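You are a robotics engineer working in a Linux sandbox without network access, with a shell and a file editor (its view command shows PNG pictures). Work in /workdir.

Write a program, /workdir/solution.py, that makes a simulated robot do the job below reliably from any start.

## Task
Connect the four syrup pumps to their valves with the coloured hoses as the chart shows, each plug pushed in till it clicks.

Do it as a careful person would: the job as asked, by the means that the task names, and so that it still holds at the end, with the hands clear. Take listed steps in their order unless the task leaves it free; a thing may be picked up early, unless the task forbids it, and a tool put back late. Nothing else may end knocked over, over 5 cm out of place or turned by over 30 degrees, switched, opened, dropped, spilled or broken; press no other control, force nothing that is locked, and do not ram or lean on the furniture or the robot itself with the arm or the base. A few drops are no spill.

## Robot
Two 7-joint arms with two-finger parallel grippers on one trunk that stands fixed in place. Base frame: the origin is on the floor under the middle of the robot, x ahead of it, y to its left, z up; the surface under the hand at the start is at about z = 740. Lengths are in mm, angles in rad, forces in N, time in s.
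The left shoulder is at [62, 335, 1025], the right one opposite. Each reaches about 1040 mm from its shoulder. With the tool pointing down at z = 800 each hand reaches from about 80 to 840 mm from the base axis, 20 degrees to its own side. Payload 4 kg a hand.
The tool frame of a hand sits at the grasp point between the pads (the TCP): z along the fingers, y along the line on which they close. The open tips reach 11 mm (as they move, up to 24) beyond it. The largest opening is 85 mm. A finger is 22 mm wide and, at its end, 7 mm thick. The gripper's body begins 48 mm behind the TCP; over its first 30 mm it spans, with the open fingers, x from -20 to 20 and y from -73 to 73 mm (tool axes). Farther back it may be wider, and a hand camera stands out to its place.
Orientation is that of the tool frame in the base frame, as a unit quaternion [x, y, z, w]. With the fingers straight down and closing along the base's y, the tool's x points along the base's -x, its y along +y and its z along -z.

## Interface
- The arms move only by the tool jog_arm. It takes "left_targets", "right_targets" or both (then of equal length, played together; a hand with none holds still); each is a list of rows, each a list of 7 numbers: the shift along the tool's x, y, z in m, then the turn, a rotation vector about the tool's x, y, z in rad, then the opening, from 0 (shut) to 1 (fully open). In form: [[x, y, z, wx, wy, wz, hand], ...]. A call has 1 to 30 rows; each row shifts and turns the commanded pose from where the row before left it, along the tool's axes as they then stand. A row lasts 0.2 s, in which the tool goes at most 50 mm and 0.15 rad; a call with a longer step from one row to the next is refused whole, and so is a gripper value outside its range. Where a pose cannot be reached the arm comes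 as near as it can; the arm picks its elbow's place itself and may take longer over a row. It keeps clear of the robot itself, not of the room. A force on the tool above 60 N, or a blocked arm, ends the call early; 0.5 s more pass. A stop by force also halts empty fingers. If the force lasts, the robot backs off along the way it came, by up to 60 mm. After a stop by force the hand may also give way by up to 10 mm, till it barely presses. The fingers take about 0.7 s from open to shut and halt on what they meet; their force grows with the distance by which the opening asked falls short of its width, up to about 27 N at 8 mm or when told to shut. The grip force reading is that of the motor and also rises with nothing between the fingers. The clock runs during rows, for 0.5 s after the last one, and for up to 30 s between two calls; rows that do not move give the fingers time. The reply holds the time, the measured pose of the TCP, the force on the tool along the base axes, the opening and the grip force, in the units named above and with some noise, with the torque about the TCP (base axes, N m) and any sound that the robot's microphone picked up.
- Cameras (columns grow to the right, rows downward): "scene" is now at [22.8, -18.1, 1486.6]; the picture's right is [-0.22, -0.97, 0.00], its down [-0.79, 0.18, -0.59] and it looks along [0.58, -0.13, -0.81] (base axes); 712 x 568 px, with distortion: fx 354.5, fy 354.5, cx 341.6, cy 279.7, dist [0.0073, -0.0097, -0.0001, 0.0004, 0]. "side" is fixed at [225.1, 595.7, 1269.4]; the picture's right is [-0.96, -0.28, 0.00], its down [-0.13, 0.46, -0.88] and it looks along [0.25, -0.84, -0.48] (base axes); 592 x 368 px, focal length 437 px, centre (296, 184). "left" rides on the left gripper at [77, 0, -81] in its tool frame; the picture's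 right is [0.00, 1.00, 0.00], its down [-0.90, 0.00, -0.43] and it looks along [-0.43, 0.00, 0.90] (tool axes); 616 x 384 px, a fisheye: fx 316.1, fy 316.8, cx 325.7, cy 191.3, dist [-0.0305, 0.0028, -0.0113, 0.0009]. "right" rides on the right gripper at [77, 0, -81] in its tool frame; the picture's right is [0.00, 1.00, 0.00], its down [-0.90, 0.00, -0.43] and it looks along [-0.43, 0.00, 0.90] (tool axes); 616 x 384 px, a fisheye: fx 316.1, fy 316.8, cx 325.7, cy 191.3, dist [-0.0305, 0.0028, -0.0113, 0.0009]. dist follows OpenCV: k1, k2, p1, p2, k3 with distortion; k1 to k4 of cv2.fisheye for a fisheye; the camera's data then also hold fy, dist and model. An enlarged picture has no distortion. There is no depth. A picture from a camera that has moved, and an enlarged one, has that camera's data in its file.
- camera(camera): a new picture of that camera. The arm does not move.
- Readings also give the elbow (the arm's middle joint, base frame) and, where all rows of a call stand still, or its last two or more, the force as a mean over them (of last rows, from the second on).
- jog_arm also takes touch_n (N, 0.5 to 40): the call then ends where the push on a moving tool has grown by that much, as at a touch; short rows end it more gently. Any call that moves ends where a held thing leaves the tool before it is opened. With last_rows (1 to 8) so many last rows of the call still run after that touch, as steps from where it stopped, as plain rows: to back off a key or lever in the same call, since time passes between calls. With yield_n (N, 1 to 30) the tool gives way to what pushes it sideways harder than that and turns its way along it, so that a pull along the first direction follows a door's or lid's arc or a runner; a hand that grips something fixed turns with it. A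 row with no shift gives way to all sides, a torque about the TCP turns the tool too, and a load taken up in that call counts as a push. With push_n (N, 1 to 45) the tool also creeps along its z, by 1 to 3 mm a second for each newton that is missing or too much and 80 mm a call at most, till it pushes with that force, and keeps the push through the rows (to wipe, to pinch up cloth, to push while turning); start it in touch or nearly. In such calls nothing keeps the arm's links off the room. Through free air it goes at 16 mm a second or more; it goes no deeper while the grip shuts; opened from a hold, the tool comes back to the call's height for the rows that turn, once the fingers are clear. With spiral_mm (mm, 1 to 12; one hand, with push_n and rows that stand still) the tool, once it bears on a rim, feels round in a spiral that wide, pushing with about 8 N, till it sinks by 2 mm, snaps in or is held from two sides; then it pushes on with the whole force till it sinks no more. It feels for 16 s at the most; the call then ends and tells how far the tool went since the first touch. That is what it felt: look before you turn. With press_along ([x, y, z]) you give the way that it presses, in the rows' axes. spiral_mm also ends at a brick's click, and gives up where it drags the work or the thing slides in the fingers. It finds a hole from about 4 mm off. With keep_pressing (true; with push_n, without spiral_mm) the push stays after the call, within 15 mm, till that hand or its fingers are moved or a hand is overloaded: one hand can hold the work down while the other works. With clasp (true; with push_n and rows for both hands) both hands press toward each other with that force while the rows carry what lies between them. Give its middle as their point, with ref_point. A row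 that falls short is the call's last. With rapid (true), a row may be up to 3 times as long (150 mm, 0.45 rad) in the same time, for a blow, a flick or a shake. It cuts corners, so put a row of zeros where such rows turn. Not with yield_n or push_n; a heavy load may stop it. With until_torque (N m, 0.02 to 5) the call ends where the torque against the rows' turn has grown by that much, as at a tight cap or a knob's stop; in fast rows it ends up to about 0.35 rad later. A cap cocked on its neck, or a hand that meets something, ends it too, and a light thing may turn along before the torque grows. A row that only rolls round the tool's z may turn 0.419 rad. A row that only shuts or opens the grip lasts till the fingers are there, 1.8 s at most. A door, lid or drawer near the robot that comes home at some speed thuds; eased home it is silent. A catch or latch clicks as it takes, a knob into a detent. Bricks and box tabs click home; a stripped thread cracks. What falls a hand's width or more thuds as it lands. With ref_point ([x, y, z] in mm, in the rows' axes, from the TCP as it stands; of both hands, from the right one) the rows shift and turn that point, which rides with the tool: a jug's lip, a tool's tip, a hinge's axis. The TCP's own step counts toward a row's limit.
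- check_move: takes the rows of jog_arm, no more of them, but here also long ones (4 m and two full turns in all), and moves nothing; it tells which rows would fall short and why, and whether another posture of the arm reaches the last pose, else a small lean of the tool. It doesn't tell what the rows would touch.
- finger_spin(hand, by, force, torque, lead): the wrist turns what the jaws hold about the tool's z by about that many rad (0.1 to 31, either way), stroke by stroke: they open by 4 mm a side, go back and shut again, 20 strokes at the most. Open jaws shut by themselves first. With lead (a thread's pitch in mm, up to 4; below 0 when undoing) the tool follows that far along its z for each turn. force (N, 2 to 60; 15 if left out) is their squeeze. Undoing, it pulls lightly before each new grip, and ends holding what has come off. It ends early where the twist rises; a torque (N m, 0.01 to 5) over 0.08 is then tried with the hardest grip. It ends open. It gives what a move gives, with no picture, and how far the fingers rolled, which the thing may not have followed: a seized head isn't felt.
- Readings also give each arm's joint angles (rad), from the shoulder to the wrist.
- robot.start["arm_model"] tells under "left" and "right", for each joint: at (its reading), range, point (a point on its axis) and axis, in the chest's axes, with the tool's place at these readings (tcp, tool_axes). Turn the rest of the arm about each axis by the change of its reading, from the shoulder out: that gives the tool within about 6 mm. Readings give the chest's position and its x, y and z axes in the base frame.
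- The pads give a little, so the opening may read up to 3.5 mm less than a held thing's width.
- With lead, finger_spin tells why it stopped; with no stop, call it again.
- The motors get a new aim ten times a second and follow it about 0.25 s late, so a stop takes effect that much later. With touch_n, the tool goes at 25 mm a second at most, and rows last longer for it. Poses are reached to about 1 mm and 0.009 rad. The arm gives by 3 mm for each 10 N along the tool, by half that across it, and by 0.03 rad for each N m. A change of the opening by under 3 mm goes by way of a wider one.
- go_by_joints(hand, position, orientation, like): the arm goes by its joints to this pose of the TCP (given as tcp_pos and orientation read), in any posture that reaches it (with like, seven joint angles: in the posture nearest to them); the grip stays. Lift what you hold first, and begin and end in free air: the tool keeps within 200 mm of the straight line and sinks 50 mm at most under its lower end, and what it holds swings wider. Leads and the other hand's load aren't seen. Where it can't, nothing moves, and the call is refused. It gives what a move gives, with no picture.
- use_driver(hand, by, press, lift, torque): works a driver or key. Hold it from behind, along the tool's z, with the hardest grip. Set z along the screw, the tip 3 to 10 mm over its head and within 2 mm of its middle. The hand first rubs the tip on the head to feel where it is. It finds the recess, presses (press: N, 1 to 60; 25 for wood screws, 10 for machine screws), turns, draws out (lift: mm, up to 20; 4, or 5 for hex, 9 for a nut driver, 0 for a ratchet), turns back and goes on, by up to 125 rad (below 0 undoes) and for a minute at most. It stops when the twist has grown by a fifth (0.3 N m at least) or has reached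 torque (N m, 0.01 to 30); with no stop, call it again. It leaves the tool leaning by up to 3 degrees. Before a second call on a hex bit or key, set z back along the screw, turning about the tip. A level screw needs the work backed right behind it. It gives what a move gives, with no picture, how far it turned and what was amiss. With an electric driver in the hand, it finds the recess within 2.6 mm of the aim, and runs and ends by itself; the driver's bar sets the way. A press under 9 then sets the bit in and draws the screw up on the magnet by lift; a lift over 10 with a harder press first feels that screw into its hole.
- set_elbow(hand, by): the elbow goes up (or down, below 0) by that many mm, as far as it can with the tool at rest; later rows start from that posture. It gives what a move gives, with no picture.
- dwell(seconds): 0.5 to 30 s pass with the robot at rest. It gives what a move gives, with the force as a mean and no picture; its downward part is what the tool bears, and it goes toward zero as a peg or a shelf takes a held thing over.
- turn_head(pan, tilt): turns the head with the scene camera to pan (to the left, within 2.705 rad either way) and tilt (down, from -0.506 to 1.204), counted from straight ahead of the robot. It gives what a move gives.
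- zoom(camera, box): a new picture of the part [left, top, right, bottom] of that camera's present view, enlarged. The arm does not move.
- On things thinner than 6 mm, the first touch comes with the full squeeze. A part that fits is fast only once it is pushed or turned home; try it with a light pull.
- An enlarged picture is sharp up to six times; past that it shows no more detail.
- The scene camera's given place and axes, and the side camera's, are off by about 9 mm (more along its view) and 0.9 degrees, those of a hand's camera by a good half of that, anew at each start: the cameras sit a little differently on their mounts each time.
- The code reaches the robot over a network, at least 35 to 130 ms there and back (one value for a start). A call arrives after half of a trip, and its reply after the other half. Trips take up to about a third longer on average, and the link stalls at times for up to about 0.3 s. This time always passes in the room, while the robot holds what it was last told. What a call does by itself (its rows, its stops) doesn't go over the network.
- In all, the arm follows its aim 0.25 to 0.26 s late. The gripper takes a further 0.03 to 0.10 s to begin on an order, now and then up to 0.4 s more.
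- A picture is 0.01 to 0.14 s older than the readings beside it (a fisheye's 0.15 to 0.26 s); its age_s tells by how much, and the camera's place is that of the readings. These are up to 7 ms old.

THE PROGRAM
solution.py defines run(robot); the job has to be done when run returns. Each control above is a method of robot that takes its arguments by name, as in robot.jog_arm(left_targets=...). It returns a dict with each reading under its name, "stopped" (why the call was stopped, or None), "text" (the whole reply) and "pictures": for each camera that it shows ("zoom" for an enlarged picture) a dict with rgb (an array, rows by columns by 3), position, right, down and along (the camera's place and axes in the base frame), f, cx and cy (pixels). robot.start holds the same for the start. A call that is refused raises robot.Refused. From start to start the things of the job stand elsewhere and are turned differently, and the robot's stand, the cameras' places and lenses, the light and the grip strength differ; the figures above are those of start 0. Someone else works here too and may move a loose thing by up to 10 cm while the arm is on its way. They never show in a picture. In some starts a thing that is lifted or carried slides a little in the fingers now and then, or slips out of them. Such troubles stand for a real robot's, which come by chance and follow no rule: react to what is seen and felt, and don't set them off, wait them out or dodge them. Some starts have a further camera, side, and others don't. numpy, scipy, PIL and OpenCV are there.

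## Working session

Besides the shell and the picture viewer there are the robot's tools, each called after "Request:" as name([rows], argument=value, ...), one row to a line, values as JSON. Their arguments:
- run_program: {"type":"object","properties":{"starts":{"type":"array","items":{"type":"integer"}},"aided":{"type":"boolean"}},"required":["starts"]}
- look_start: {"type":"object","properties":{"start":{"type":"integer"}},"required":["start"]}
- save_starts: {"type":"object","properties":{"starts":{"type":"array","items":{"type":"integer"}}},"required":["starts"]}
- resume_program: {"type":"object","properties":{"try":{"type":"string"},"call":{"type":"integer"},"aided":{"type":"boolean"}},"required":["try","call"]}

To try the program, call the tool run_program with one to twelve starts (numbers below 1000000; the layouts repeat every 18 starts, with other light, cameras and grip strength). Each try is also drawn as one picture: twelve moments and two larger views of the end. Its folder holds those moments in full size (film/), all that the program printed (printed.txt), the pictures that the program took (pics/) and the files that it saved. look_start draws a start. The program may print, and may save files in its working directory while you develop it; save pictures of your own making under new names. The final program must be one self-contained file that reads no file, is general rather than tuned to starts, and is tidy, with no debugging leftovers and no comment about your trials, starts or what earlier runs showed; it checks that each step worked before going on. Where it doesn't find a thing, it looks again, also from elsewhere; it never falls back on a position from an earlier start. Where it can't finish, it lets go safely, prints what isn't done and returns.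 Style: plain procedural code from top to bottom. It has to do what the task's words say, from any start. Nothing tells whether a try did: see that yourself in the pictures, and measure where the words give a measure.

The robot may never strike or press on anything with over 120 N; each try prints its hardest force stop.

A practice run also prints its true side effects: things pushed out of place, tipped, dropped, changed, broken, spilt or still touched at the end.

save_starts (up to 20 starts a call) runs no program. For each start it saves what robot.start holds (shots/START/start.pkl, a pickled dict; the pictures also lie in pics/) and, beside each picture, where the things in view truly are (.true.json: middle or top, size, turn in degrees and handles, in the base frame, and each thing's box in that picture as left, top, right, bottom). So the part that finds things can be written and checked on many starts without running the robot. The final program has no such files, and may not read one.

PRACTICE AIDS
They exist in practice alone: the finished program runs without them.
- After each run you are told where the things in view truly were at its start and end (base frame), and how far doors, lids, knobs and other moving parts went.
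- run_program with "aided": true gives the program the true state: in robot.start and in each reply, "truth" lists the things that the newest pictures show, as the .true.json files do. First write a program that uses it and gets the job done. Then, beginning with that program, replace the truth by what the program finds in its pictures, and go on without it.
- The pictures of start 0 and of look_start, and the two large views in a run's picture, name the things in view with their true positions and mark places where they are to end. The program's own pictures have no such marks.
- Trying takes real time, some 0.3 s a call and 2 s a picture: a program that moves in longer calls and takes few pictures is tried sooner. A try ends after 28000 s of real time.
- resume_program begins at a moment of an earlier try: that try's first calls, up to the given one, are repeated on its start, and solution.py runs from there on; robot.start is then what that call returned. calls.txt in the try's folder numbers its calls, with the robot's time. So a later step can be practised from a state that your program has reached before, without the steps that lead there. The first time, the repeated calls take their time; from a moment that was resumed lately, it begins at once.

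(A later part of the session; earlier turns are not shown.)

```bash
cd /workdir; ls; wc -l src/*.py; cat build.sh; cat dev_log.py
```

```text
__pycache__
base.py
build.sh
calib.pkl
dev_collect.py
dev_log.py
dev_x.py
geo.py
ikt.py
lib.py
mont.py
o.txt
pics
runs
shots
solution.py
src
start0
t1.py
t10.py
t11.py
t12.py
t13.py
t2.py
t3.py
t4.py
t5.py
t6.py
t7.py
t8.py
t9.py
v
   51 src/10_head.py
  141 src/20_motion.py
   79 src/30_camera.py
  150 src/40_boxes.py
   79 src/45_chart.py
  128 src/50_table.py
  110 src/55_plugs.py
  136 src/60_plan.py
  257 src/70_handle.py
   50 src/90_main.py
 1181 total
#!/bin/bash
cd /workdir; cat src/[0-9]*.py "$@" > solution.py; python3 -m py_compile solution.py


# ================= development only =================
import pickle as _pickle, sys as _sys, time as _time
_T0 = _time.time()
np.set_printoptions(precision=1, suppress=True, linewidth=170)
class _Log:
    def __init__(self, robot):
        self._r = robot; self.start = robot.start; self.Refused = robot.Refused; self._n = 0; self._f = open('log.txt', 'w'); self._rec = open('calls.pkl', 'wb')
        self._keep('start', {}, robot.start, '')
    def _keep(self, name, kw, r, who):
        r = dict(r); r.pop('text', None)
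        r['pictures'] = {c: dict(p, rgb=cv2.imencode('.png', p['rgb'])[1]) for c, p in (r.get('pictures') or {}).items()}
        _pickle.dump((name, kw, r, who), self._rec); self._rec.flush()
    def __getattr__(self, name):
        def call(**kw):
            fr = _sys._getframe(1); who = []
            while fr and len(who) < 4 and fr.f_code.co_name != 'run':
                if fr.f_code.co_name not in ('jog', '<listcomp>', '<dictcomp>'): who.append(fr.f_code.co_name)
                fr = fr.f_back
            who = '<'.join(who)
            r = getattr(self._r, name)(**kw); self._n += 1
            self._keep(name, kw, r, who)
            s = f"{self._n} {name} [{who}] {({k: v for k, v in kw.items() if not k.endswith('_targets') and k not in ('orientation','like','position','press_along')}) or ''} wall {_time.time() - _T0:.0f}"
            for h in HANDS:
                if h + '_tcp_pos' in r and (h + '_targets' in kw or kw.get('hand') == h):
                    e = Rotation.from_matrix(Rotation.from_quat(r[h + '_orientation']).as_matrix() @ turn('y', np.pi)).as_euler('ZXY', degrees=True)
                    s += f"\n     {r['clock']} {h[0]} {r[h+'_tcp_pos']} ylr {e[0]:.0f} {-e[2]:.0f} {e[1]:.0f} F {r[h+'_wrist_force']} w {r[h+'_grip_width']} g {r[h+'_grasp_force']} q {np.round(r[h+'_joint angles'],2).tolist()}"
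            if r.get('stopped'): s += '\n     STOP ' + r['stopped']
            if r.get('heard'): s += '\n     HEARD ' + str(r['heard'])
            extra = [l for l in r['text'].split('\n') if not l.startswith(('left_', 'right_', 'clock', 'chest', 'head', 'left joints', 'right joints', 'stopped', 'heard', 'taken')) and 'it has an f' not in l]
            if extra: s += '\n     ' + str(extra)
            self._f.write(s + '\n'); self._f.flush()
            return r
        return call
_run = run
def run(robot):
    log = _Log(robot)
    global print
    import builtins
    def print(*a):
        (builtins.print(*a) if str(a[0]).startswith(('Not', 'All', '{')) else None); log._f.write('>> ' + ' '.join(map(str, a)) + '\n'); log._f.flush()
    _run(log)
```

```bash
cd /workdir; cat src/10_head.py src/20_motion.py src/30_camera.py
```

```text
"""Connect the four syrup pumps to their valves with the coloured hoses, as the chart shows.

The hand cameras find the two boxes, are calibrated on the sockets and read the chart.
Then, hose by hose, each hand takes one plug, and the plugs are pushed in till they click.
Lengths are in mm, angles in rad, places in the base frame unless a name says otherwise.
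"""
import itertools

import cv2
import numpy as np
from scipy import ndimage
from scipy.optimize import least_squares, linear_sum_assignment, minimize
from scipy.spatial.transform import Rotation

HANDS = ("left", "right")
SIDE = {"left": 1.0, "right": -1.0}
UP = np.array([0.0, 0.0, 1.0])

# Hue range (degrees) and least chroma of each hose, measured against the grey of the table.
COLOURS = {"brown": (11, 31, 0.15), "yellow": (38, 75, 0.3), "green": (80, 160, 0.16), "red": (-25, 8, 0.24)}

# The boxes. A box's frame starts on the table under the middle of its front; x goes inward.
PITCH = 55.0
SLOTS = PITCH * np.array([1.5, 0.5, -0.5, -1.5])
SOCKET_HEIGHT = 45.0
SOCKET_RADIUS = 4.5
BOX_SIZE = (100.0, 230.0, 90.0)
CAP_INSET = 48.0
CAP_HEIGHT = {"left": 108.0, "right": 120.0}

# A plug, measured from the middle of its square body toward the nose.
BODY_LENGTH, BODY_WIDTH, BODY_ROUNDING = 26.0, 17.7, 3.0
NOSE_TIP, NOSE_LENGTH, COLLAR_END = 29.0, 16.0, -26.0
NOSE_RADIUS, NOSE_RINGS = 4.0, (20.4, 24.45)
HOSE_WIDTH = 8.0
PLUG_SPAN = 503.0

# The arms. The wrist has to keep between two distances from the shoulder.
SHOULDER = np.array([62.0, 335.0, 1025.0])
WRIST_BEHIND = 309.5
WRIST_REACH = (264.0, 715.0)
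FINGER_TIP = 23.5
LEAN = 0.16
TABLE = 740.0

# The map of the table has 1 mm cells; its corner is given from the middle between the two fronts.
MAP_CORNER = np.array([-400.0, -440.0])
MAP_SHAPE = (520, 1000)
LAYING_AREA = ((-300, -90), (-305, 400))

state = {}


# ---------------------------------------------------------------- moving

def turn(axis, angle):
    return cv2.Rodrigues(np.eye(3)["xyz".index(axis)] * angle)[0]


def heading(yaw):
    return np.array([np.cos(yaw), np.sin(yaw), 0.0])


def tool_axes(yaw, lean=0.0, roll=0.0):
    """The tool pointing down, camera behind it as seen along yaw; lean tips the fingers forward, roll to the left."""
    return turn("z", yaw) @ turn("x", roll) @ turn("y", np.pi - lean)


def measured(hand):
    reply = state["reply"]
    return np.array(reply[hand + "_tcp_pos"], float), Rotation.from_quat(reply[hand + "_orientation"]).as_matrix()


def force(hand):
    return np.array(state["reply"][hand + "_wrist_force"], float)


def width(hand):
    return state["reply"][hand + "_grip_width"]


def resync(hand):
    """Take the measured pose for the commanded one, keeping count of whole turns."""
    place, axes = measured(hand)
    roll, tip, yaw = Rotation.from_matrix(axes @ turn("y", np.pi)).as_euler("ZXY")[[1, 2, 0]]
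    before = state["aim"][hand][3]
    state["aim"][hand] = np.r_[place, before + wrap(yaw - before), -tip, roll]


def wrap(angle):
    return (angle + np.pi) % (2 * np.pi) - np.pi


def jog(robot, rows, **options):
    """One jog_arm call; notes the reply and what was heard."""
    reply = robot.jog_arm(**{hand + "_targets": np.array(r).tolist() for hand, r in rows.items()}, **options)
    state["reply"] = reply
    state["heard"] += " " + str(reply.get("heard") or "")
    return reply


def move(robot, goals, step=40.0, **options):
    """Move hands together in straight lines to goals (x, y, z, yaw, lean, roll). True if they got there."""
    goals = {hand: np.array(goal, float) for hand, goal in goals.items()}
    ways = {hand: goals[hand] - state["aim"][hand] for hand in goals}
    count = int(np.ceil(max(max(np.linalg.norm(w[:3]) / step, np.abs(w[3:]).sum() / 0.14, 1) for w in ways.values())))
    rows = {}
    for hand, way in ways.items():
        poses = [state["aim"][hand] + way * k / count for k in range(count + 1)] + [goals[hand]]
        rows[hand] = []
        for a, b in zip(poses, poses[1:]):
            back = tool_axes(*a[3:]).T
            spin = Rotation.from_matrix(back @ tool_axes(*b[3:])).as_rotvec()
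            rows[hand].append([*(back @ (b - a)[:3] / 1000), *spin, state["grip"][hand]])
    for first in range(0, count + 1, 30):
        reply = jog(robot, {hand: r[first:first + 30] for hand, r in rows.items()}, **options)
        for hand in goals:
            state["aim"][hand] = goals[hand] - ways[hand] * max(0, count - first - 30) / count
        if reply["stopped"]:
            break
    arrived = not reply["stopped"]
    for hand in goals:
        before = state["aim"][hand]
        resync(hand)
        off = state["aim"][hand] - before
        if not reply["stopped"] and np.linalg.norm(force(hand)) > 3:
            state["aim"][hand] = before
        elif reply["stopped"] or np.linalg.norm(off[:3]) > 8 or np.abs(off[3:]).max() > 0.06:
            arrived = False
        else:
            state["aim"][hand] = before + 0.3 * off
    return arrived


def shifted(hand, by):
    return state["aim"][hand] + np.r_[by, 0, 0, 0]


def drawn_back(pose, by):
    """The pose moved back along the tool's own axis."""
    return pose - np.r_[by * tool_axes(*pose[3:])[:, 2], 0, 0, 0]


def wrist_distance(hand, pose):
    return np.linalg.norm(drawn_back(pose, WRIST_BEHIND)[:3] - SHOULDER * [1, SIDE[hand], 1])


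def reachable(hand, pose):
    """The pose, raised if the wrist would otherwise come too near the shoulder."""
    pose = np.array(pose, float)
    while wrist_distance(hand, pose) < WRIST_REACH[0]:
        pose[2] += 5
    return pose


def hand_yaw(hand, yaw):
    """The same yaw, counted through the outward side, to which this wrist turns freely."""
    return SIDE[hand] * (wrap(SIDE[hand] * yaw - 2.0) + 2.0)


def set_grip(robot, hands, opening):
    """Set the opening of these hands, in mm."""
    for hand in hands:
        state["grip"][hand] = min(1.0, opening / 85.0)
    if jog(robot, {hand: [[0] * 6 + [state["grip"][hand]]] * 2 for hand in hands})["stopped"]:
        for hand in hands:
            resync(hand)


def pose_for_camera(hand, target, yaw, lean, distance, row=0.0):
    """The tool pose from which the hand camera sees target at that distance, row rad above the picture's middle."""
    axes = tool_axes(yaw, lean)
    place, along = state["mount"][hand]
    sight = axes @ turn("y", row) @ along
    return np.r_[target - distance * sight - axes @ place, yaw, lean, 0.0]


def rest_pose(hand):
    return np.array([420.0, SIDE[hand] * 350.0, TABLE + 330.0, SIDE[hand] * 0.2, 0.0, 0.0])


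def take_posture(robot, hand):
    """Go to the rest pose with the elbow out and the wrist free to turn outward."""
    goal = rest_pose(hand)
    like = [0.1, 0.4, -0.6, 1.5, 0.25, 1.3, 2.45] if hand == "left" else [-0.2, 0.4, -0.7, 1.5, 0.25, 1.3, 2.35]
    joints = np.array(state["reply"][hand + "_joint angles"])
    if np.abs(joints - like).max() > 1.2:
        state["reply"] = robot.go_by_joints(hand=hand, position=goal[:3].tolist(), like=like,
                                            orientation=Rotation.from_matrix(tool_axes(*goal[3:])).as_quat().tolist())
        state["aim"][hand] = goal
        resync(hand)
    return move(robot, {hand: goal})


# ---------------------------------------------------------------- pictures

def view_of(picture, fix):
    """A picture with its camera's pose, corrected by fix: a shift and a turn in the camera's own axes."""
    axes = np.stack([picture["right"], picture["down"], picture["along"]], 1).astype(float)
    return dict(picture, origin=np.array(picture["position"], float) + axes @ fix[:3],
                axes=axes @ Rotation.from_rotvec(fix[3:]).as_matrix())


def project(view, points):
    """Pixel (column, row) of each point."""
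    local = (np.asarray(points, float) - view["origin"]) @ view["axes"]
    if view.get("model") == "fisheye":
        off = np.maximum(np.hypot(local[..., 0], local[..., 1]), 1e-9)
        angle = np.minimum(np.arctan2(off, local[..., 2]), 1.4)
        scale = angle * np.polyval([*view["dist"][::-1], 1.0], angle ** 2) / off
    else:
        scale = 1 / np.maximum(local[..., 2], 1.0)
    return np.stack([view["cx"] + view["f"] * local[..., 0] * scale,
                     view["cy"] + view.get("fy", view["f"]) * local[..., 1] * scale], -1)


def sample(view, points, image=None):
    """What the picture shows at a grid of points in space; black outside the picture."""
    pixels = project(view, points).astype(np.float32)
    return cv2.remap(view["rgb"] if image is None else image, pixels[..., 0], pixels[..., 1], cv2.INTER_LINEAR)


def grid(origin, first, second, rows, columns):
    return origin + np.multiply.outer(rows, first)[:, None] + np.multiply.outer(columns, second)[None]


def look(robot, hand, points=None):
    """A picture of that hand's camera; with points, the enlarged part that holds them."""
    if points is None:
        return view_of(robot.camera(camera=hand)["pictures"][hand], state["fix"][hand])
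    place, axes = measured(hand)
    lens = state["lens"][hand]
    pixels = project(dict(lens, origin=place + axes @ lens["origin"], axes=axes @ lens["axes"]), points)
    size = np.array(lens["rgb"].shape[1::-1])
    low = np.clip(pixels.min(0), 0, size - 40)
    high = np.clip(pixels.max(0), low + 39, size - 1)
    box = [int(v) for v in (*low, *high)]
    return view_of(robot.zoom(camera=hand, box=box)["pictures"]["zoom"], state["fix"][hand])


def grey_of(rgb):
    """The colour of the table: the middle one of the nearly grey, well lit pixels."""
    pixels = rgb[::3, ::3].reshape(-1, 3).astype(float)
    top = pixels.max(1)
    plain = pixels[(top > 70) & (top < 250) & (pixels.min(1) > 0.7 * top)]
    return np.median(plain, 0) if len(plain) > 50 else np.full(3, 200.0)


def hsv_of(rgb, grey):
    """Hue (degrees, -60 to 300), saturation and brightness, all measured against the grey."""
    hsv = cv2.cvtColor((rgb / grey).astype(np.float32), cv2.COLOR_RGB2HSV)
    return (hsv[..., 0] + 60) % 360 - 60, hsv[..., 1], hsv[..., 2]


def colour_masks(rgb, grey, light=1.0):
    hue, saturation, value = hsv_of(rgb, grey)
    return {name: (hue >= low) & (hue <= high) & (saturation > 0.19) & (saturation * value > least * light)
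            for name, (low, high, least) in COLOURS.items()}


def disc(radius):
    span = np.arange(-int(radius), int(radius) + 1)
    return (np.hypot(span[:, None], span) <= radius).astype(np.uint8)


def mean_over(image, inner, outer):
    """Mean of the image over a ring round each pixel."""
    span = np.arange(-int(outer), int(outer) + 1)
    distance = np.hypot(span[:, None], span)
    ring = ((distance >= inner) & (distance <= outer)).astype(np.float32)
    return cv2.filter2D(image.astype(np.float32), -1, ring / ring.sum())
```

```bash
cd /workdir; cat src/40_boxes.py src/45_chart.py
```

```text
# ---------------------------------------------------------------- the boxes

def box_points(box, local):
    """Points given in the frame of a box (x, y, z, yaw), in the base frame."""
    return np.asarray(local, float) @ turn("z", box[3]).T + box[:3]


def sockets_of(box):
    return box_points(box, [[0, y, SOCKET_HEIGHT] for y in SLOTS])


def along_row(image, cell):
    """For each pixel, the image at the four places of a row of sockets centred there."""
    return np.array([np.roll(image, int(round(y / cell)), 1) for y in SLOTS])


def spot_box(view, hand):
    """Rough pose and score of a box from its row of four caps: coloured buttons (pumps) or brass knobs (valves)."""
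    grey = grey_of(view["rgb"])
    centre = np.array([700.0, 0.0, TABLE + CAP_HEIGHT[hand]])
    cell = PITCH / 22
    best = (0.0, None)
    for yaw in np.radians(np.arange(-20, 21, 5)):
        points = grid(centre, heading(yaw), heading(yaw + np.pi / 2), np.arange(-320, 320, cell), np.arange(-700, 700, cell))
        rgb = sample(view, points)
        hue, saturation, value = hsv_of(rgb, grey)
        dark = (value < 0.62) & (saturation * value < 0.12) & (value > 0)
        if hand == "left":
            kinds = [mean_over(m, 0, 9 / cell) for m in colour_masks(rgb, grey).values()]
            cap = np.max(kinds, 0) * mean_over(dark, 13 / cell, 17 / cell)
            variety = np.sum([along_row(kind, cell).max(0) > 0.5 for kind in kinds], 0) >= 3
        else:
            brass = (hue > 12) & (hue < 60) & (saturation * value > 0.15)
            cap = mean_over(brass, 0, 5.5 / cell) * mean_over(dark, 10 / cell, 15 / cell) ** 2
            variety = True
        caps = along_row(cap, cell)
        score = (caps.min(0) + caps.mean(0)) / 2 * (caps.min(0) > 0.05) * variety
        at = np.unravel_index(score.argmax(), score.shape)
        if score[at] > best[0]:
            best = (score[at], np.r_[points[at][:2] - CAP_INSET * heading(yaw)[:2], TABLE, yaw])
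    return best


def roundness(view, points, cell, hand):
    """For a grid on a front, how clearly a socket's edge lies round each point: a dark hole (pumps) or a light rim (valves)."""
    shade = np.log(sample(view, points, view["rgb"].astype(np.float32).mean(2)) + 12)

    def at(radius, angle):
        shift = np.float32([[1, 0, -radius * np.cos(angle) / cell], [0, 1, -radius * np.sin(angle) / cell]])
        return cv2.warpAffine(shade, shift, shade.shape[::-1], borderMode=cv2.BORDER_REPLICATE)

    edges = []
    for angle in np.arange(16) * np.pi / 8:
        if hand == "left":
            edges.append(at(SOCKET_RADIUS + 1.0, angle) - at(SOCKET_RADIUS - 1.2, angle))
        else:
            rim = np.max([at(SOCKET_RADIUS + more, angle) for more in (-0.4, 0.0, 0.4)], 0)
            edges.append(rim - np.maximum(at(SOCKET_RADIUS - 1.8, angle), at(SOCKET_RADIUS + 1.8, angle)))
    return cv2.GaussianBlur(np.sort(edges, 0)[2:12].mean(0), (0, 0), 1.0)


def peak_middle(score, points, peak):
    """The middle of a peak of the score, finer than the grid of points."""
    near = tuple(slice(max(p - 4, 0), p + 5) for p in peak)
    weight = np.maximum(score[near] - 0.5 * score[tuple(peak)], 0)
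    return np.average(points[near].reshape(-1, 3), 0, weight.ravel())


def find_sockets(view, box, hand):
    """Pixels of the four sockets of a box whose pose is roughly known, or None."""
    cell = 0.4
    points = grid(box[:3], UP, heading(box[3] + np.pi / 2), np.arange(5, 90, cell), np.arange(-125, 125, cell))
    score = roundness(view, points, cell, hand)
    peaks = np.argwhere((score == ndimage.maximum_filter(score, 15)) & (score > 0.04))
    peaks = peaks[np.argsort(-score[tuple(peaks.T)])[:25]]
    best, row = 0.0, None
    for first, last in itertools.permutations(peaks, 2):
        step = (last - first) / 3
        if abs(step[1] * cell + PITCH) > 7 or abs(step[0]) * cell > 7:
            continue
        gaps = np.linalg.norm(first + np.arange(4)[:, None, None] * step - peaks, axis=2)
        four = peaks[gaps.argmin(1)]
        total = np.log(score[tuple(four.T)]).mean() + 10
        if gaps.min(1).max() * cell < 3 and total > best:
            best, row = total, four
    return None if row is None else project(view, [peak_middle(score, points, peak) for peak in row])


def find_socket(view, hand, expected):
    """Where the picture shows the socket that is expected there, or None."""
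    cell = 0.3
    span = np.arange(-40, 41) * cell
    points = grid(expected, UP, heading(state["box"][hand][3] + np.pi / 2), span, span)
    score = roundness(view, points, cell, hand) * (np.linalg.norm(points - expected, axis=2) < 6)
    return peak_middle(score, points, np.unravel_index(score.argmax(), score.shape)) if score.max() > 0.08 else None


def fit_box(sightings, box):
    """The box's pose and the camera's mounting error that together explain the sockets seen, and each view's misfit."""
    def misses(guess):
        gaps = []
        for picture, pixels in sightings:
            view = view_of(picture, guess[4:])
            reach = np.linalg.norm(sockets_of(guess) - view["origin"], axis=1)[:, None]
            gaps.append((project(view, sockets_of(guess)) - pixels) * reach / view["f"])
        return np.ravel(gaps)
    fit = least_squares(lambda guess: np.r_[misses(guess) / 0.15, (guess[2] - TABLE) / 0.5, guess[4:7] / 4, guess[7:] / 0.01],
                        np.r_[box, np.zeros(6)], x_scale=[1, 1, 1, 0.01, 1, 1, 1, 0.01, 0.01, 0.01], loss="soft_l1")
    return fit.x[:4], fit.x[4:], np.abs(misses(fit.x)).reshape(len(sightings), -1).max(1)


def locate_boxes(robot):
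    """Find both boxes roughly, from other places too if need be. True if both were seen."""
    for ahead, aside in ((680, 0), (680, 170), (680, -170), (540, 0), (800, 0)):
        aims = {hand: np.array([ahead, aside - 90 + SIDE[hand] * 180, TABLE + 105]) for hand in HANDS}
        move(robot, {hand: reachable(hand, pose_for_camera(hand, aims[hand], SIDE[hand] * 0.05, 0.3, 420, 0.1)) for hand in HANDS})
        views = [look(robot, hand) for hand in HANDS]
        for hand in HANDS:
            score, box = max((spot_box(view, hand) for view in views), key=lambda pair: pair[0])
            if score > 0.12:
                state["box"][hand] = box
        if len(state["box"]) == 2:
            return True
    return False


def measure_box(robot, hand):
    """Calibrate this hand's camera on the sockets of its box. Returns the labels under them, or None."""
    other = HANDS[hand == "left"]
    move(robot, {other: rest_pose(other)})
    box, sightings = state["box"][hand], []
    for yaw, lean, distance, row in ((0.05, 0.5, 220, 0.05), (0.75, 0.45, 240, 0.05), (0.4, 0.25, 330, 0.0),
                                     (0.05, 0.0, 240, -0.05), (0.05, 0.4, 300, 0.0), (0.5, 0.3, 260, 0.05),
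                                     (0.25, 0.55, 250, 0.1), (0.9, 0.3, 300, 0.0)):
        move(robot, {hand: pose_for_camera(hand, sockets_of(box).mean(0), box[3] + SIDE[hand] * yaw, lean, distance, row)})
        view = look(robot, hand, box_points(box, [[0, y, z] for y in (-118, 118) for z in (0, 70)]))
        pixels = find_sockets(view, box, hand)
        if pixels is not None:
            sightings.append((view, pixels))
        if len(sightings) >= 4:
            break
    while len(sightings) >= 3:
        box, fix, misfits = fit_box(sightings, state["box"][hand])
        if misfits.max() < 1.5:
            state["box"][hand], state["fix"][hand] = box, fix
            return socket_labels([view_of(view, fix) for view, _ in sightings], box, hand)
        del sightings[misfits.argmax()]
    return None


# ---------------------------------------------------------------- the chart

def glyph(rgb, light):
    """The lettering in a patch, cut to its outline and brought to one size, as a unit vector."""
    ink = rgb.min(2) if light else 255 - rgb.max(2)
    ink = cv2.morphologyEx(ink.astype(np.uint8), cv2.MORPH_TOPHAT, np.ones((15, 15), np.uint8))
    parts, count = ndimage.label(cv2.threshold(ink, 0, 1, cv2.THRESH_OTSU)[1])
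    rim = np.r_[parts[:, 0], parts[:, -1], [] if light else parts[-1]]
    letters = [k for k in range(1, count + 1) if k not in rim and (parts == k).sum() > 25]
    if not letters:
        return np.zeros(48 * 16)
    left, top, across, down = cv2.boundingRect(np.isin(parts, letters).astype(np.uint8))
    cut = cv2.resize(ink[top:top + down, left:left + across].astype(np.float32), (48, 16), interpolation=cv2.INTER_AREA)
    cut = cv2.GaussianBlur(cut, (0, 0), 1.0).ravel()
    return (cut - cut.mean()) / (cut.std() * np.sqrt(cut.size) + 1e-6)


def socket_labels(views, box, hand):
    """The lettering under each socket of a box, as each view shows it."""
    labels = []
    for y in SLOTS:
        points = grid(box_points(box, [0, y, 0]), UP, heading(box[3] + np.pi / 2),
                      np.arange(33, 2, -0.5), np.arange(27.5, -27.5, -0.5))
        labels.append([glyph(sample(view, points), hand == "right") for view in views])
    return np.array(labels)


def chart_bars(rgb):
    """Colour and both ends of each coloured bar in an upright picture of the chart, from the top down."""
    bars = []
    for colour, mask in colour_masks(rgb, grey_of(rgb)).items():
        parts, count = ndimage.label(cv2.morphologyEx(mask.astype(np.uint8), cv2.MORPH_OPEN, np.ones((5, 5), np.uint8)))
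        found = []
        for part in range(1, count + 1):
            rows, columns = np.nonzero(parts == part)
            length = np.ptp(columns)
            if length > 100 and 0.035 < len(rows) / length ** 2 < 0.11:
                line, ends = np.polyfit(columns, rows, 1), np.percentile(columns, [0.5, 99.5])
                found.append((length, np.c_[ends, np.polyval(line, ends)]))
        if found:
            bars.append((colour, max(found, key=lambda bar: bar[0])[1]))
    return sorted(bars, key=lambda bar: bar[1][:, 1].mean())


def read_chart(view, middle, yaw, labels):
    """For each hose colour, the number of its socket on each box (0 is leftmost); None if the chart can't be read."""
    rgb = sample(view, grid(middle, UP, heading(yaw + np.pi / 2), np.arange(160, -160, -1.0), np.arange(340, -340, -1.0)))
    bars = chart_bars(rgb)
    if len(bars) != len(COLOURS):
        return None
    straight = np.array([[x, 45.0 + 90 * row] for row in range(4) for x in (220, 620)])
    warp = cv2.findHomography(np.vstack([ends for _, ends in bars]), straight)[0]
    page = cv2.warpPerspective(rgb, warp, (780, 360))
    lines = {colour: {} for colour, _ in bars}
    for hand, margin, columns in (("left", 18, slice(44, 213)), ("right", 14, slice(640, 740))):
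        printed = [glyph(row[margin:-margin, columns], hand == "right") for row in np.split(page, 4)]
        likeness = np.einsum("rk,svk->rsv", printed, labels[hand]).max(2)
        rows, sockets = linear_sum_assignment(-likeness)
        if np.sort(likeness[rows, sockets])[1] < 0.6:
            return None
        for (colour, _), socket in zip(bars, sockets):
            lines[colour][hand] = int(socket)
    return lines


def study_chart(robot, labels):
    """Look at the chart behind the boxes, from several places if need be. Returns what read_chart gives."""
    move(robot, {"right": rest_pose("right")})
    yaw = state["box"]["left"][3]
    for aside, lean, distance in ((0, 0.7, 420), (70, 0.6, 400), (-70, 0.8, 460), (0, 0.5, 520)):
        middle = bench_points([215, aside, 165])
        move(robot, {"left": reachable("left", pose_for_camera("left", middle, yaw, lean, distance, 0.1))})
        for corners in (bench_points([[215, aside + y, z] for y in (-280, 280) for z in (60, 270)]), None):
            lines = read_chart(look(robot, "left", corners), middle, yaw, labels)
            if lines:
                return lines
    return None
```

```bash
cd /workdir; cat src/50_table.py src/55_plugs.py
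```

```text
# ---------------------------------------------------------------- the table

def bench_points(local):
    """Points given from the table's surface in the middle between the two fronts, in the base frame."""
    return box_points((state["box"]["left"] + state["box"]["right"]) / 2, local)


def bench_local(points):
    bench = (state["box"]["left"] + state["box"]["right"]) / 2
    return (points - bench[:3]) @ turn("z", bench[3])


def map_points(height=0.0):
    """The place of each cell of the map."""
    return bench_points(grid(np.r_[MAP_CORNER, height], np.eye(3)[0], np.eye(3)[1], *map(np.arange, MAP_SHAPE)))


def map_cells(points):
    return np.rint(bench_local(points)[..., :2] - MAP_CORNER).astype(np.int32)


def read_map(layer, points):
    cells = np.clip(map_cells(points), 0, np.array(MAP_SHAPE) - 1)
    return layer[cells[..., 0], cells[..., 1]]


def note_hoses(view, where=True):
    """Enter in the map which hose colour the picture shows in each cell."""
    open_view = np.ones(view["rgb"].shape[:2], np.uint8)
    for box in state["box"].values():
        corners = itertools.product((0, BOX_SIZE[0]), (-BOX_SIZE[1] / 2, BOX_SIZE[1] / 2), (0, BOX_SIZE[2] + 35))
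        outline = np.clip(project(view, box_points(box, list(corners))), -9999, 9999).astype(np.int32)
        cv2.fillConvexPoly(open_view, cv2.convexHull(outline), 0)
    points = map_points(HOSE_WIDTH * 0.75)
    seen = (sample(view, points, open_view) > 0) & where
    rgb, grey = sample(view, points), grey_of(view["rgb"])
    light = np.clip(cv2.medianBlur(rgb[..., 1].copy(), 45) / grey[1], 0.6, 1.1)
    for colour, mask in colour_masks(rgb, grey, light).items():
        mask = cv2.morphologyEx(mask.astype(np.uint8), cv2.MORPH_CLOSE, disc(1.5))
        state["map"][colour][seen] = cv2.morphologyEx(mask, cv2.MORPH_OPEN, disc(2.3))[seen]


def patch(along, across):
    """Points 2 mm apart over a level rectangle, or over several given by their ranges across."""
    return np.array([[x, y, 0] for x in np.arange(along[0], along[1] + 1, 2)
                     for low, high in across for y in np.arange(low, high + 1, 2)], float)


def find_plugs(colour):
    """The (at most two) plugs of that colour in the map, leftmost first: each the body's middle and the nose's yaw."""
    own = state["map"][colour]
    shown = own + 0.5 * (sum(state["map"].values()) > own)
    fill = cv2.GaussianBlur(mean_over(own, 0, 9), (0, 0), 2)
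    peaks = (fill == ndimage.maximum_filter(fill, 21)) & (fill > 0.55) & (mean_over(own, 18, 24) < 0.3)
    parts = [(shown, 1.0, patch((-12, 12), [(-7, 7)])), (shown, 0.5, patch((-45, -27), [(-2, 2)])),
             (own, -0.5, patch((-14, 14), [(-16, -14), (14, 16)])), (own, -0.5, patch((20, 36), [(-8, 8)])),
             (own, -0.5, patch((-40, -20), [(-12, -8), (8, 12)]))]
    yaws = np.radians(np.arange(-180, 180, 3))
    turns = Rotation.from_euler("z", yaws).as_matrix()
    found = []
    for peak in map_points(BODY_WIDTH / 2)[peaks]:
        best = (0.0, None)
        for middle in peak + patch((-4, 4), [(-4, 4)]):
            score = sum(weight * read_map(layer, middle + points @ turns.transpose(0, 2, 1)).mean(1) for layer, weight, points in parts)
            if score.max() > best[0]:
                best = (score.max(), np.r_[middle, np.angle(np.exp(1j * yaws[score > score.max() - 0.02]).sum())])
        if best[0] > 1.12 and all(np.linalg.norm(best[1][:2] - plug[:2]) > 16 for _, plug in found):
            found.append(best)
    plugs = [plug for _, plug in sorted(found, key=lambda pair: -pair[0])[:2]]
    return sorted(plugs, key=lambda plug: -plug[1])


def trace_hose(colour, plug):
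    """Points 8 mm apart along the hose from this plug's collar on, each with the yaw back toward the plug."""
    own = state["map"][colour]
    depth = cv2.GaussianBlur(own + 0.4 * (sum(state["map"].values()) > own), (0, 0), 2)
    place, yaw = plug[:3] + COLLAR_END * heading(plug[3]), plug[3]
    path = []
    for _ in range(56):
        options = yaw + np.radians(np.arange(-30, 31, 3))
        ahead = place - np.multiply.outer([5, 8, 12, 18], [heading(option) for option in options])
        support = read_map(depth, ahead).mean(0) - 0.15 * np.abs(options - yaw)
        if support.max() < 0.15:
            break
        yaw = options[support.argmax()]
        place = place - 8 * heading(yaw)
        path.append(np.r_[place[:2], TABLE + HOSE_WIDTH / 2, yaw])
    return np.array(path).reshape(-1, 4)


def lying_on(colour, path):
    """The colours of the hoses that cross over this one."""
    points = np.linspace(path[:-1, :3], path[1:, :3], 4, endpoint=False).reshape(-1, 3)
    hidden = read_map(cv2.dilate(state["map"][colour], disc(2)), points) == 0
    return {other for other, layer in state["map"].items() if (read_map(layer, points)[hidden] > 0).any()}


def survey(robot, viewpoint):
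    """Map the hoses from above with both hand cameras and note the plugs that lie loose."""
    ahead, aside, height = ((-188, 190, 400), (-130, 250, 380), (-230, 150, 430))[viewpoint % 3]
    yaw = state["box"]["left"][3]
    move(robot, {hand: reachable(hand, [*bench_points([ahead, SIDE[hand] * aside, height]), yaw + SIDE[hand] * 0.05, 0, 0])
                 for hand in HANDS})
    state["map"] = {colour: np.zeros(MAP_SHAPE, np.uint8) for colour in COLOURS}
    for hand, edge in (("left", 470), ("right", -400)):
        view = look(robot, hand, bench_points([[x, y, 0] for x in (-360, 60) for y in (-SIDE[hand] * 30, edge / 2, edge)]))
        state["grey"][hand] = grey_of(view["rgb"])
        note_hoses(view, SIDE[hand] * bench_local(map_points())[..., 1] > -15)
    state["plugs"] = {colour: loose_plugs(colour) for colour in COLOURS}


def loose_plugs(colour):
    """The plugs of that colour that are not yet in their sockets, by the hand that is to take them."""
    free = [hand for hand in HANDS if hand not in state["seated"][colour]]
    if not free:
        return {}
    plugs = [plug for plug in find_plugs(colour)
             if all(np.linalg.norm((plug[:3] - socket_of(colour, hand))[:2]) > 45 for hand in state["seated"][colour])]
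    if len(plugs) == 1 and len(free) == 2:
        path = trace_hose(colour, plugs[0])
        free = ["left" if plugs[0][1] >= np.r_[plugs[0][1], path[:, 1]].mean() else "right"]
    return dict(zip(free, plugs))


def socket_of(colour, hand):
    return sockets_of(state["box"][hand])[state["lines"][colour][hand]]


# ---------------------------------------------------------------- a plug, close up

def body_outline(view, colour, middle):
    """Pixels on the convex outline of the plug's body nearest to middle, or None."""
    scale = view["f"] / ((middle - view["origin"]) @ view["axes"][:, 2])
    rgb, grey = cv2.GaussianBlur(view["rgb"], (0, 0), 1.0), grey_of(view["rgb"])
    mask = cv2.morphologyEx(colour_masks(rgb, grey, 0.7)[colour].astype(np.uint8), cv2.MORPH_CLOSE, disc(0.4 * scale))
    cores, count = ndimage.label(ndimage.distance_transform_edt(mask) > 6.5 * scale)
    if count == 0:
        return None
    centres = np.array(ndimage.center_of_mass(mask, cores, range(1, count + 1)))[:, ::-1]
    gaps = np.linalg.norm(centres - project(view, middle), axis=1)
    if gaps.min() > 16 * scale:
        return None
    core = cores == gaps.argmin() + 1
    chroma = np.ptp(rgb / grey, axis=2)
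    mask &= (chroma > 0.45 * np.median(chroma[core])) & (ndimage.distance_transform_edt(~core) < 11 * scale)
    parts = ndimage.label(cv2.morphologyEx(mask, cv2.MORPH_OPEN, disc(1.2 * scale)))[0]
    body = parts == np.bincount(parts[core], minlength=2)[1:].argmax() + 1
    return cv2.convexHull(np.argwhere(body)[:, ::-1].astype(np.int32))[:, 0] if body.any() else None


def fit_plug(view, colour, middle, axes, slack):
    """Middle and axes (x to the nose) of the plug whose body fits the picture, or None.

    slack says how far the guess may be off: along and about each of its axes.
    """
    outline = body_outline(view, colour, middle)
    if outline is None:
        return None
    half = np.array([BODY_LENGTH, BODY_WIDTH, BODY_WIDTH]) / 2 - BODY_ROUNDING
    corners = half * list(itertools.product((-1, 1), repeat=3))
    ways = np.array([heading(angle)[:2] for angle in np.arange(72) * np.pi / 36])
    extent = (outline @ ways.T).max(0) + 0.5

    def pose(change):
        return middle + axes @ (change * slack)[:3], axes @ Rotation.from_rotvec((change * slack)[3:]).as_matrix()

    def misses(change):
        place, turned = pose(change)
        points = place + corners @ turned.T
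        scale = view["f"] / ((points - view["origin"]) @ view["axes"][:, 2])
        return ((project(view, points) @ ways.T + BODY_ROUNDING * scale[:, None]).max(0) - extent) / scale.mean()

    fit = least_squares(lambda change: np.r_[np.arcsinh(misses(change) / 0.6), change], np.zeros(6))
    return pose(fit.x) if np.percentile(np.abs(misses(fit.x)), 70) < 0.9 else None


def around(middle, reach):
    return middle + reach * np.array(list(itertools.product((-1, 1), (-1, 1), (0,))))


def inspect_plug(robot, hand, colour, plug):
    """The exact place of a plug that lies near the one given, or None; the map round it is renewed."""
    view = look(robot, hand, around(plug[:3], 55))
    note_hoses(view, np.linalg.norm(map_points() - plug[:3], axis=2) < 70)
    near = [other for other in find_plugs(colour) if np.linalg.norm(other[:2] - plug[:2]) < 40]
    if not near:
        return None
    fit = fit_plug(view, colour, near[0][:3], turn("z", near[0][3]), np.array([8, 8, 0.3, 0.03, 0.03, 0.2]))
    if fit is None:
        return near[0]
    return np.r_[fit[0][:2], near[0][2], np.arctan2(fit[1][1, 0], fit[1][0, 0])]


def find_nose(view, colour, grey, middle, axes):
    """How far a held plug's ringed nose shows from where it is expected, across the line of sight; or None."""
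    def ring(along):
        return [[along, NOSE_RADIUS * np.sin(angle), NOSE_RADIUS * np.cos(angle)] for angle in np.linspace(-1.2, 1.2, 9)]

    def edge(along):
        return [[along, across, BODY_WIDTH / 2 - 1] for across in (-6, -5.5, 5.5, 6)]

    def shown(image, local):
        return np.mean([sample(view, shifts + middle + axes @ point, image) for point in local], 0)

    lengthwise = np.cross(middle + NOSE_RINGS[1] * axes[:, 0] - view["origin"], axes[:, 1])
    shifts = grid(np.zeros(3), lengthwise / np.linalg.norm(lengthwise), axes[:, 1], np.arange(-9, 9, 0.15), np.arange(-4.5, 4.5, 0.15))
    rgb = cv2.GaussianBlur(view["rgb"], (0, 0), 1.5)
    shade, own = np.log(rgb.min(2).astype(np.float32) + 10), colour_masks(rgb, grey, 0.35)[colour].astype(np.float32)
    white = np.minimum(shown(shade, ring(NOSE_RINGS[1] - 2.0)), shown(shade, ring(NOSE_RINGS[1] + 1.8)))
    rings = white - (shown(shade, ring(NOSE_RINGS[0])) + 2 * shown(shade, ring(NOSE_RINGS[1]))) / 3
    body = shown(own, edge(BODY_LENGTH / 2 - 4)) - shown(own, edge(BODY_LENGTH / 2 + 1.5))
    at = np.unravel_index((rings + 0.5 * body).argmax(), rings.shape)
    print("nose", round(float(rings[at]), 2), round(float(body[at]), 2))
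    return shifts[at] if rings[at] > 0.5 else None


def inspect_held(robot, hand, colour, also=()):
    """Look at the held plug and note how far it has slid. Returns the picture, or None if the hold is lost or poor."""
    if not holding(hand):
        return None
    held = state["held"][hand]
    place, axes = measured(hand)
    middle = place + axes @ held["taken"]
    view = look(robot, hand, np.vstack([around(middle + 12 * axes @ held["axes"][:, 0], 20), *also]))
    shift = find_nose(view, colour, state["grey"][hand], middle, axes @ held["axes"])
    if shift is None:
        return None
    held["shown"] = axes.T @ shift
    slid = (held["shown"] - held.setdefault("shown first", held["shown"])) * [1, 0, 1]
    held["middle"] = held["taken"] + slid
    print("held", hand, held["shown"], slid)
    return view if np.linalg.norm(slid) < 5 else None


def holding(hand):
    return hand in state["held"] and abs(width(hand) - BODY_WIDTH) < 3.5
```

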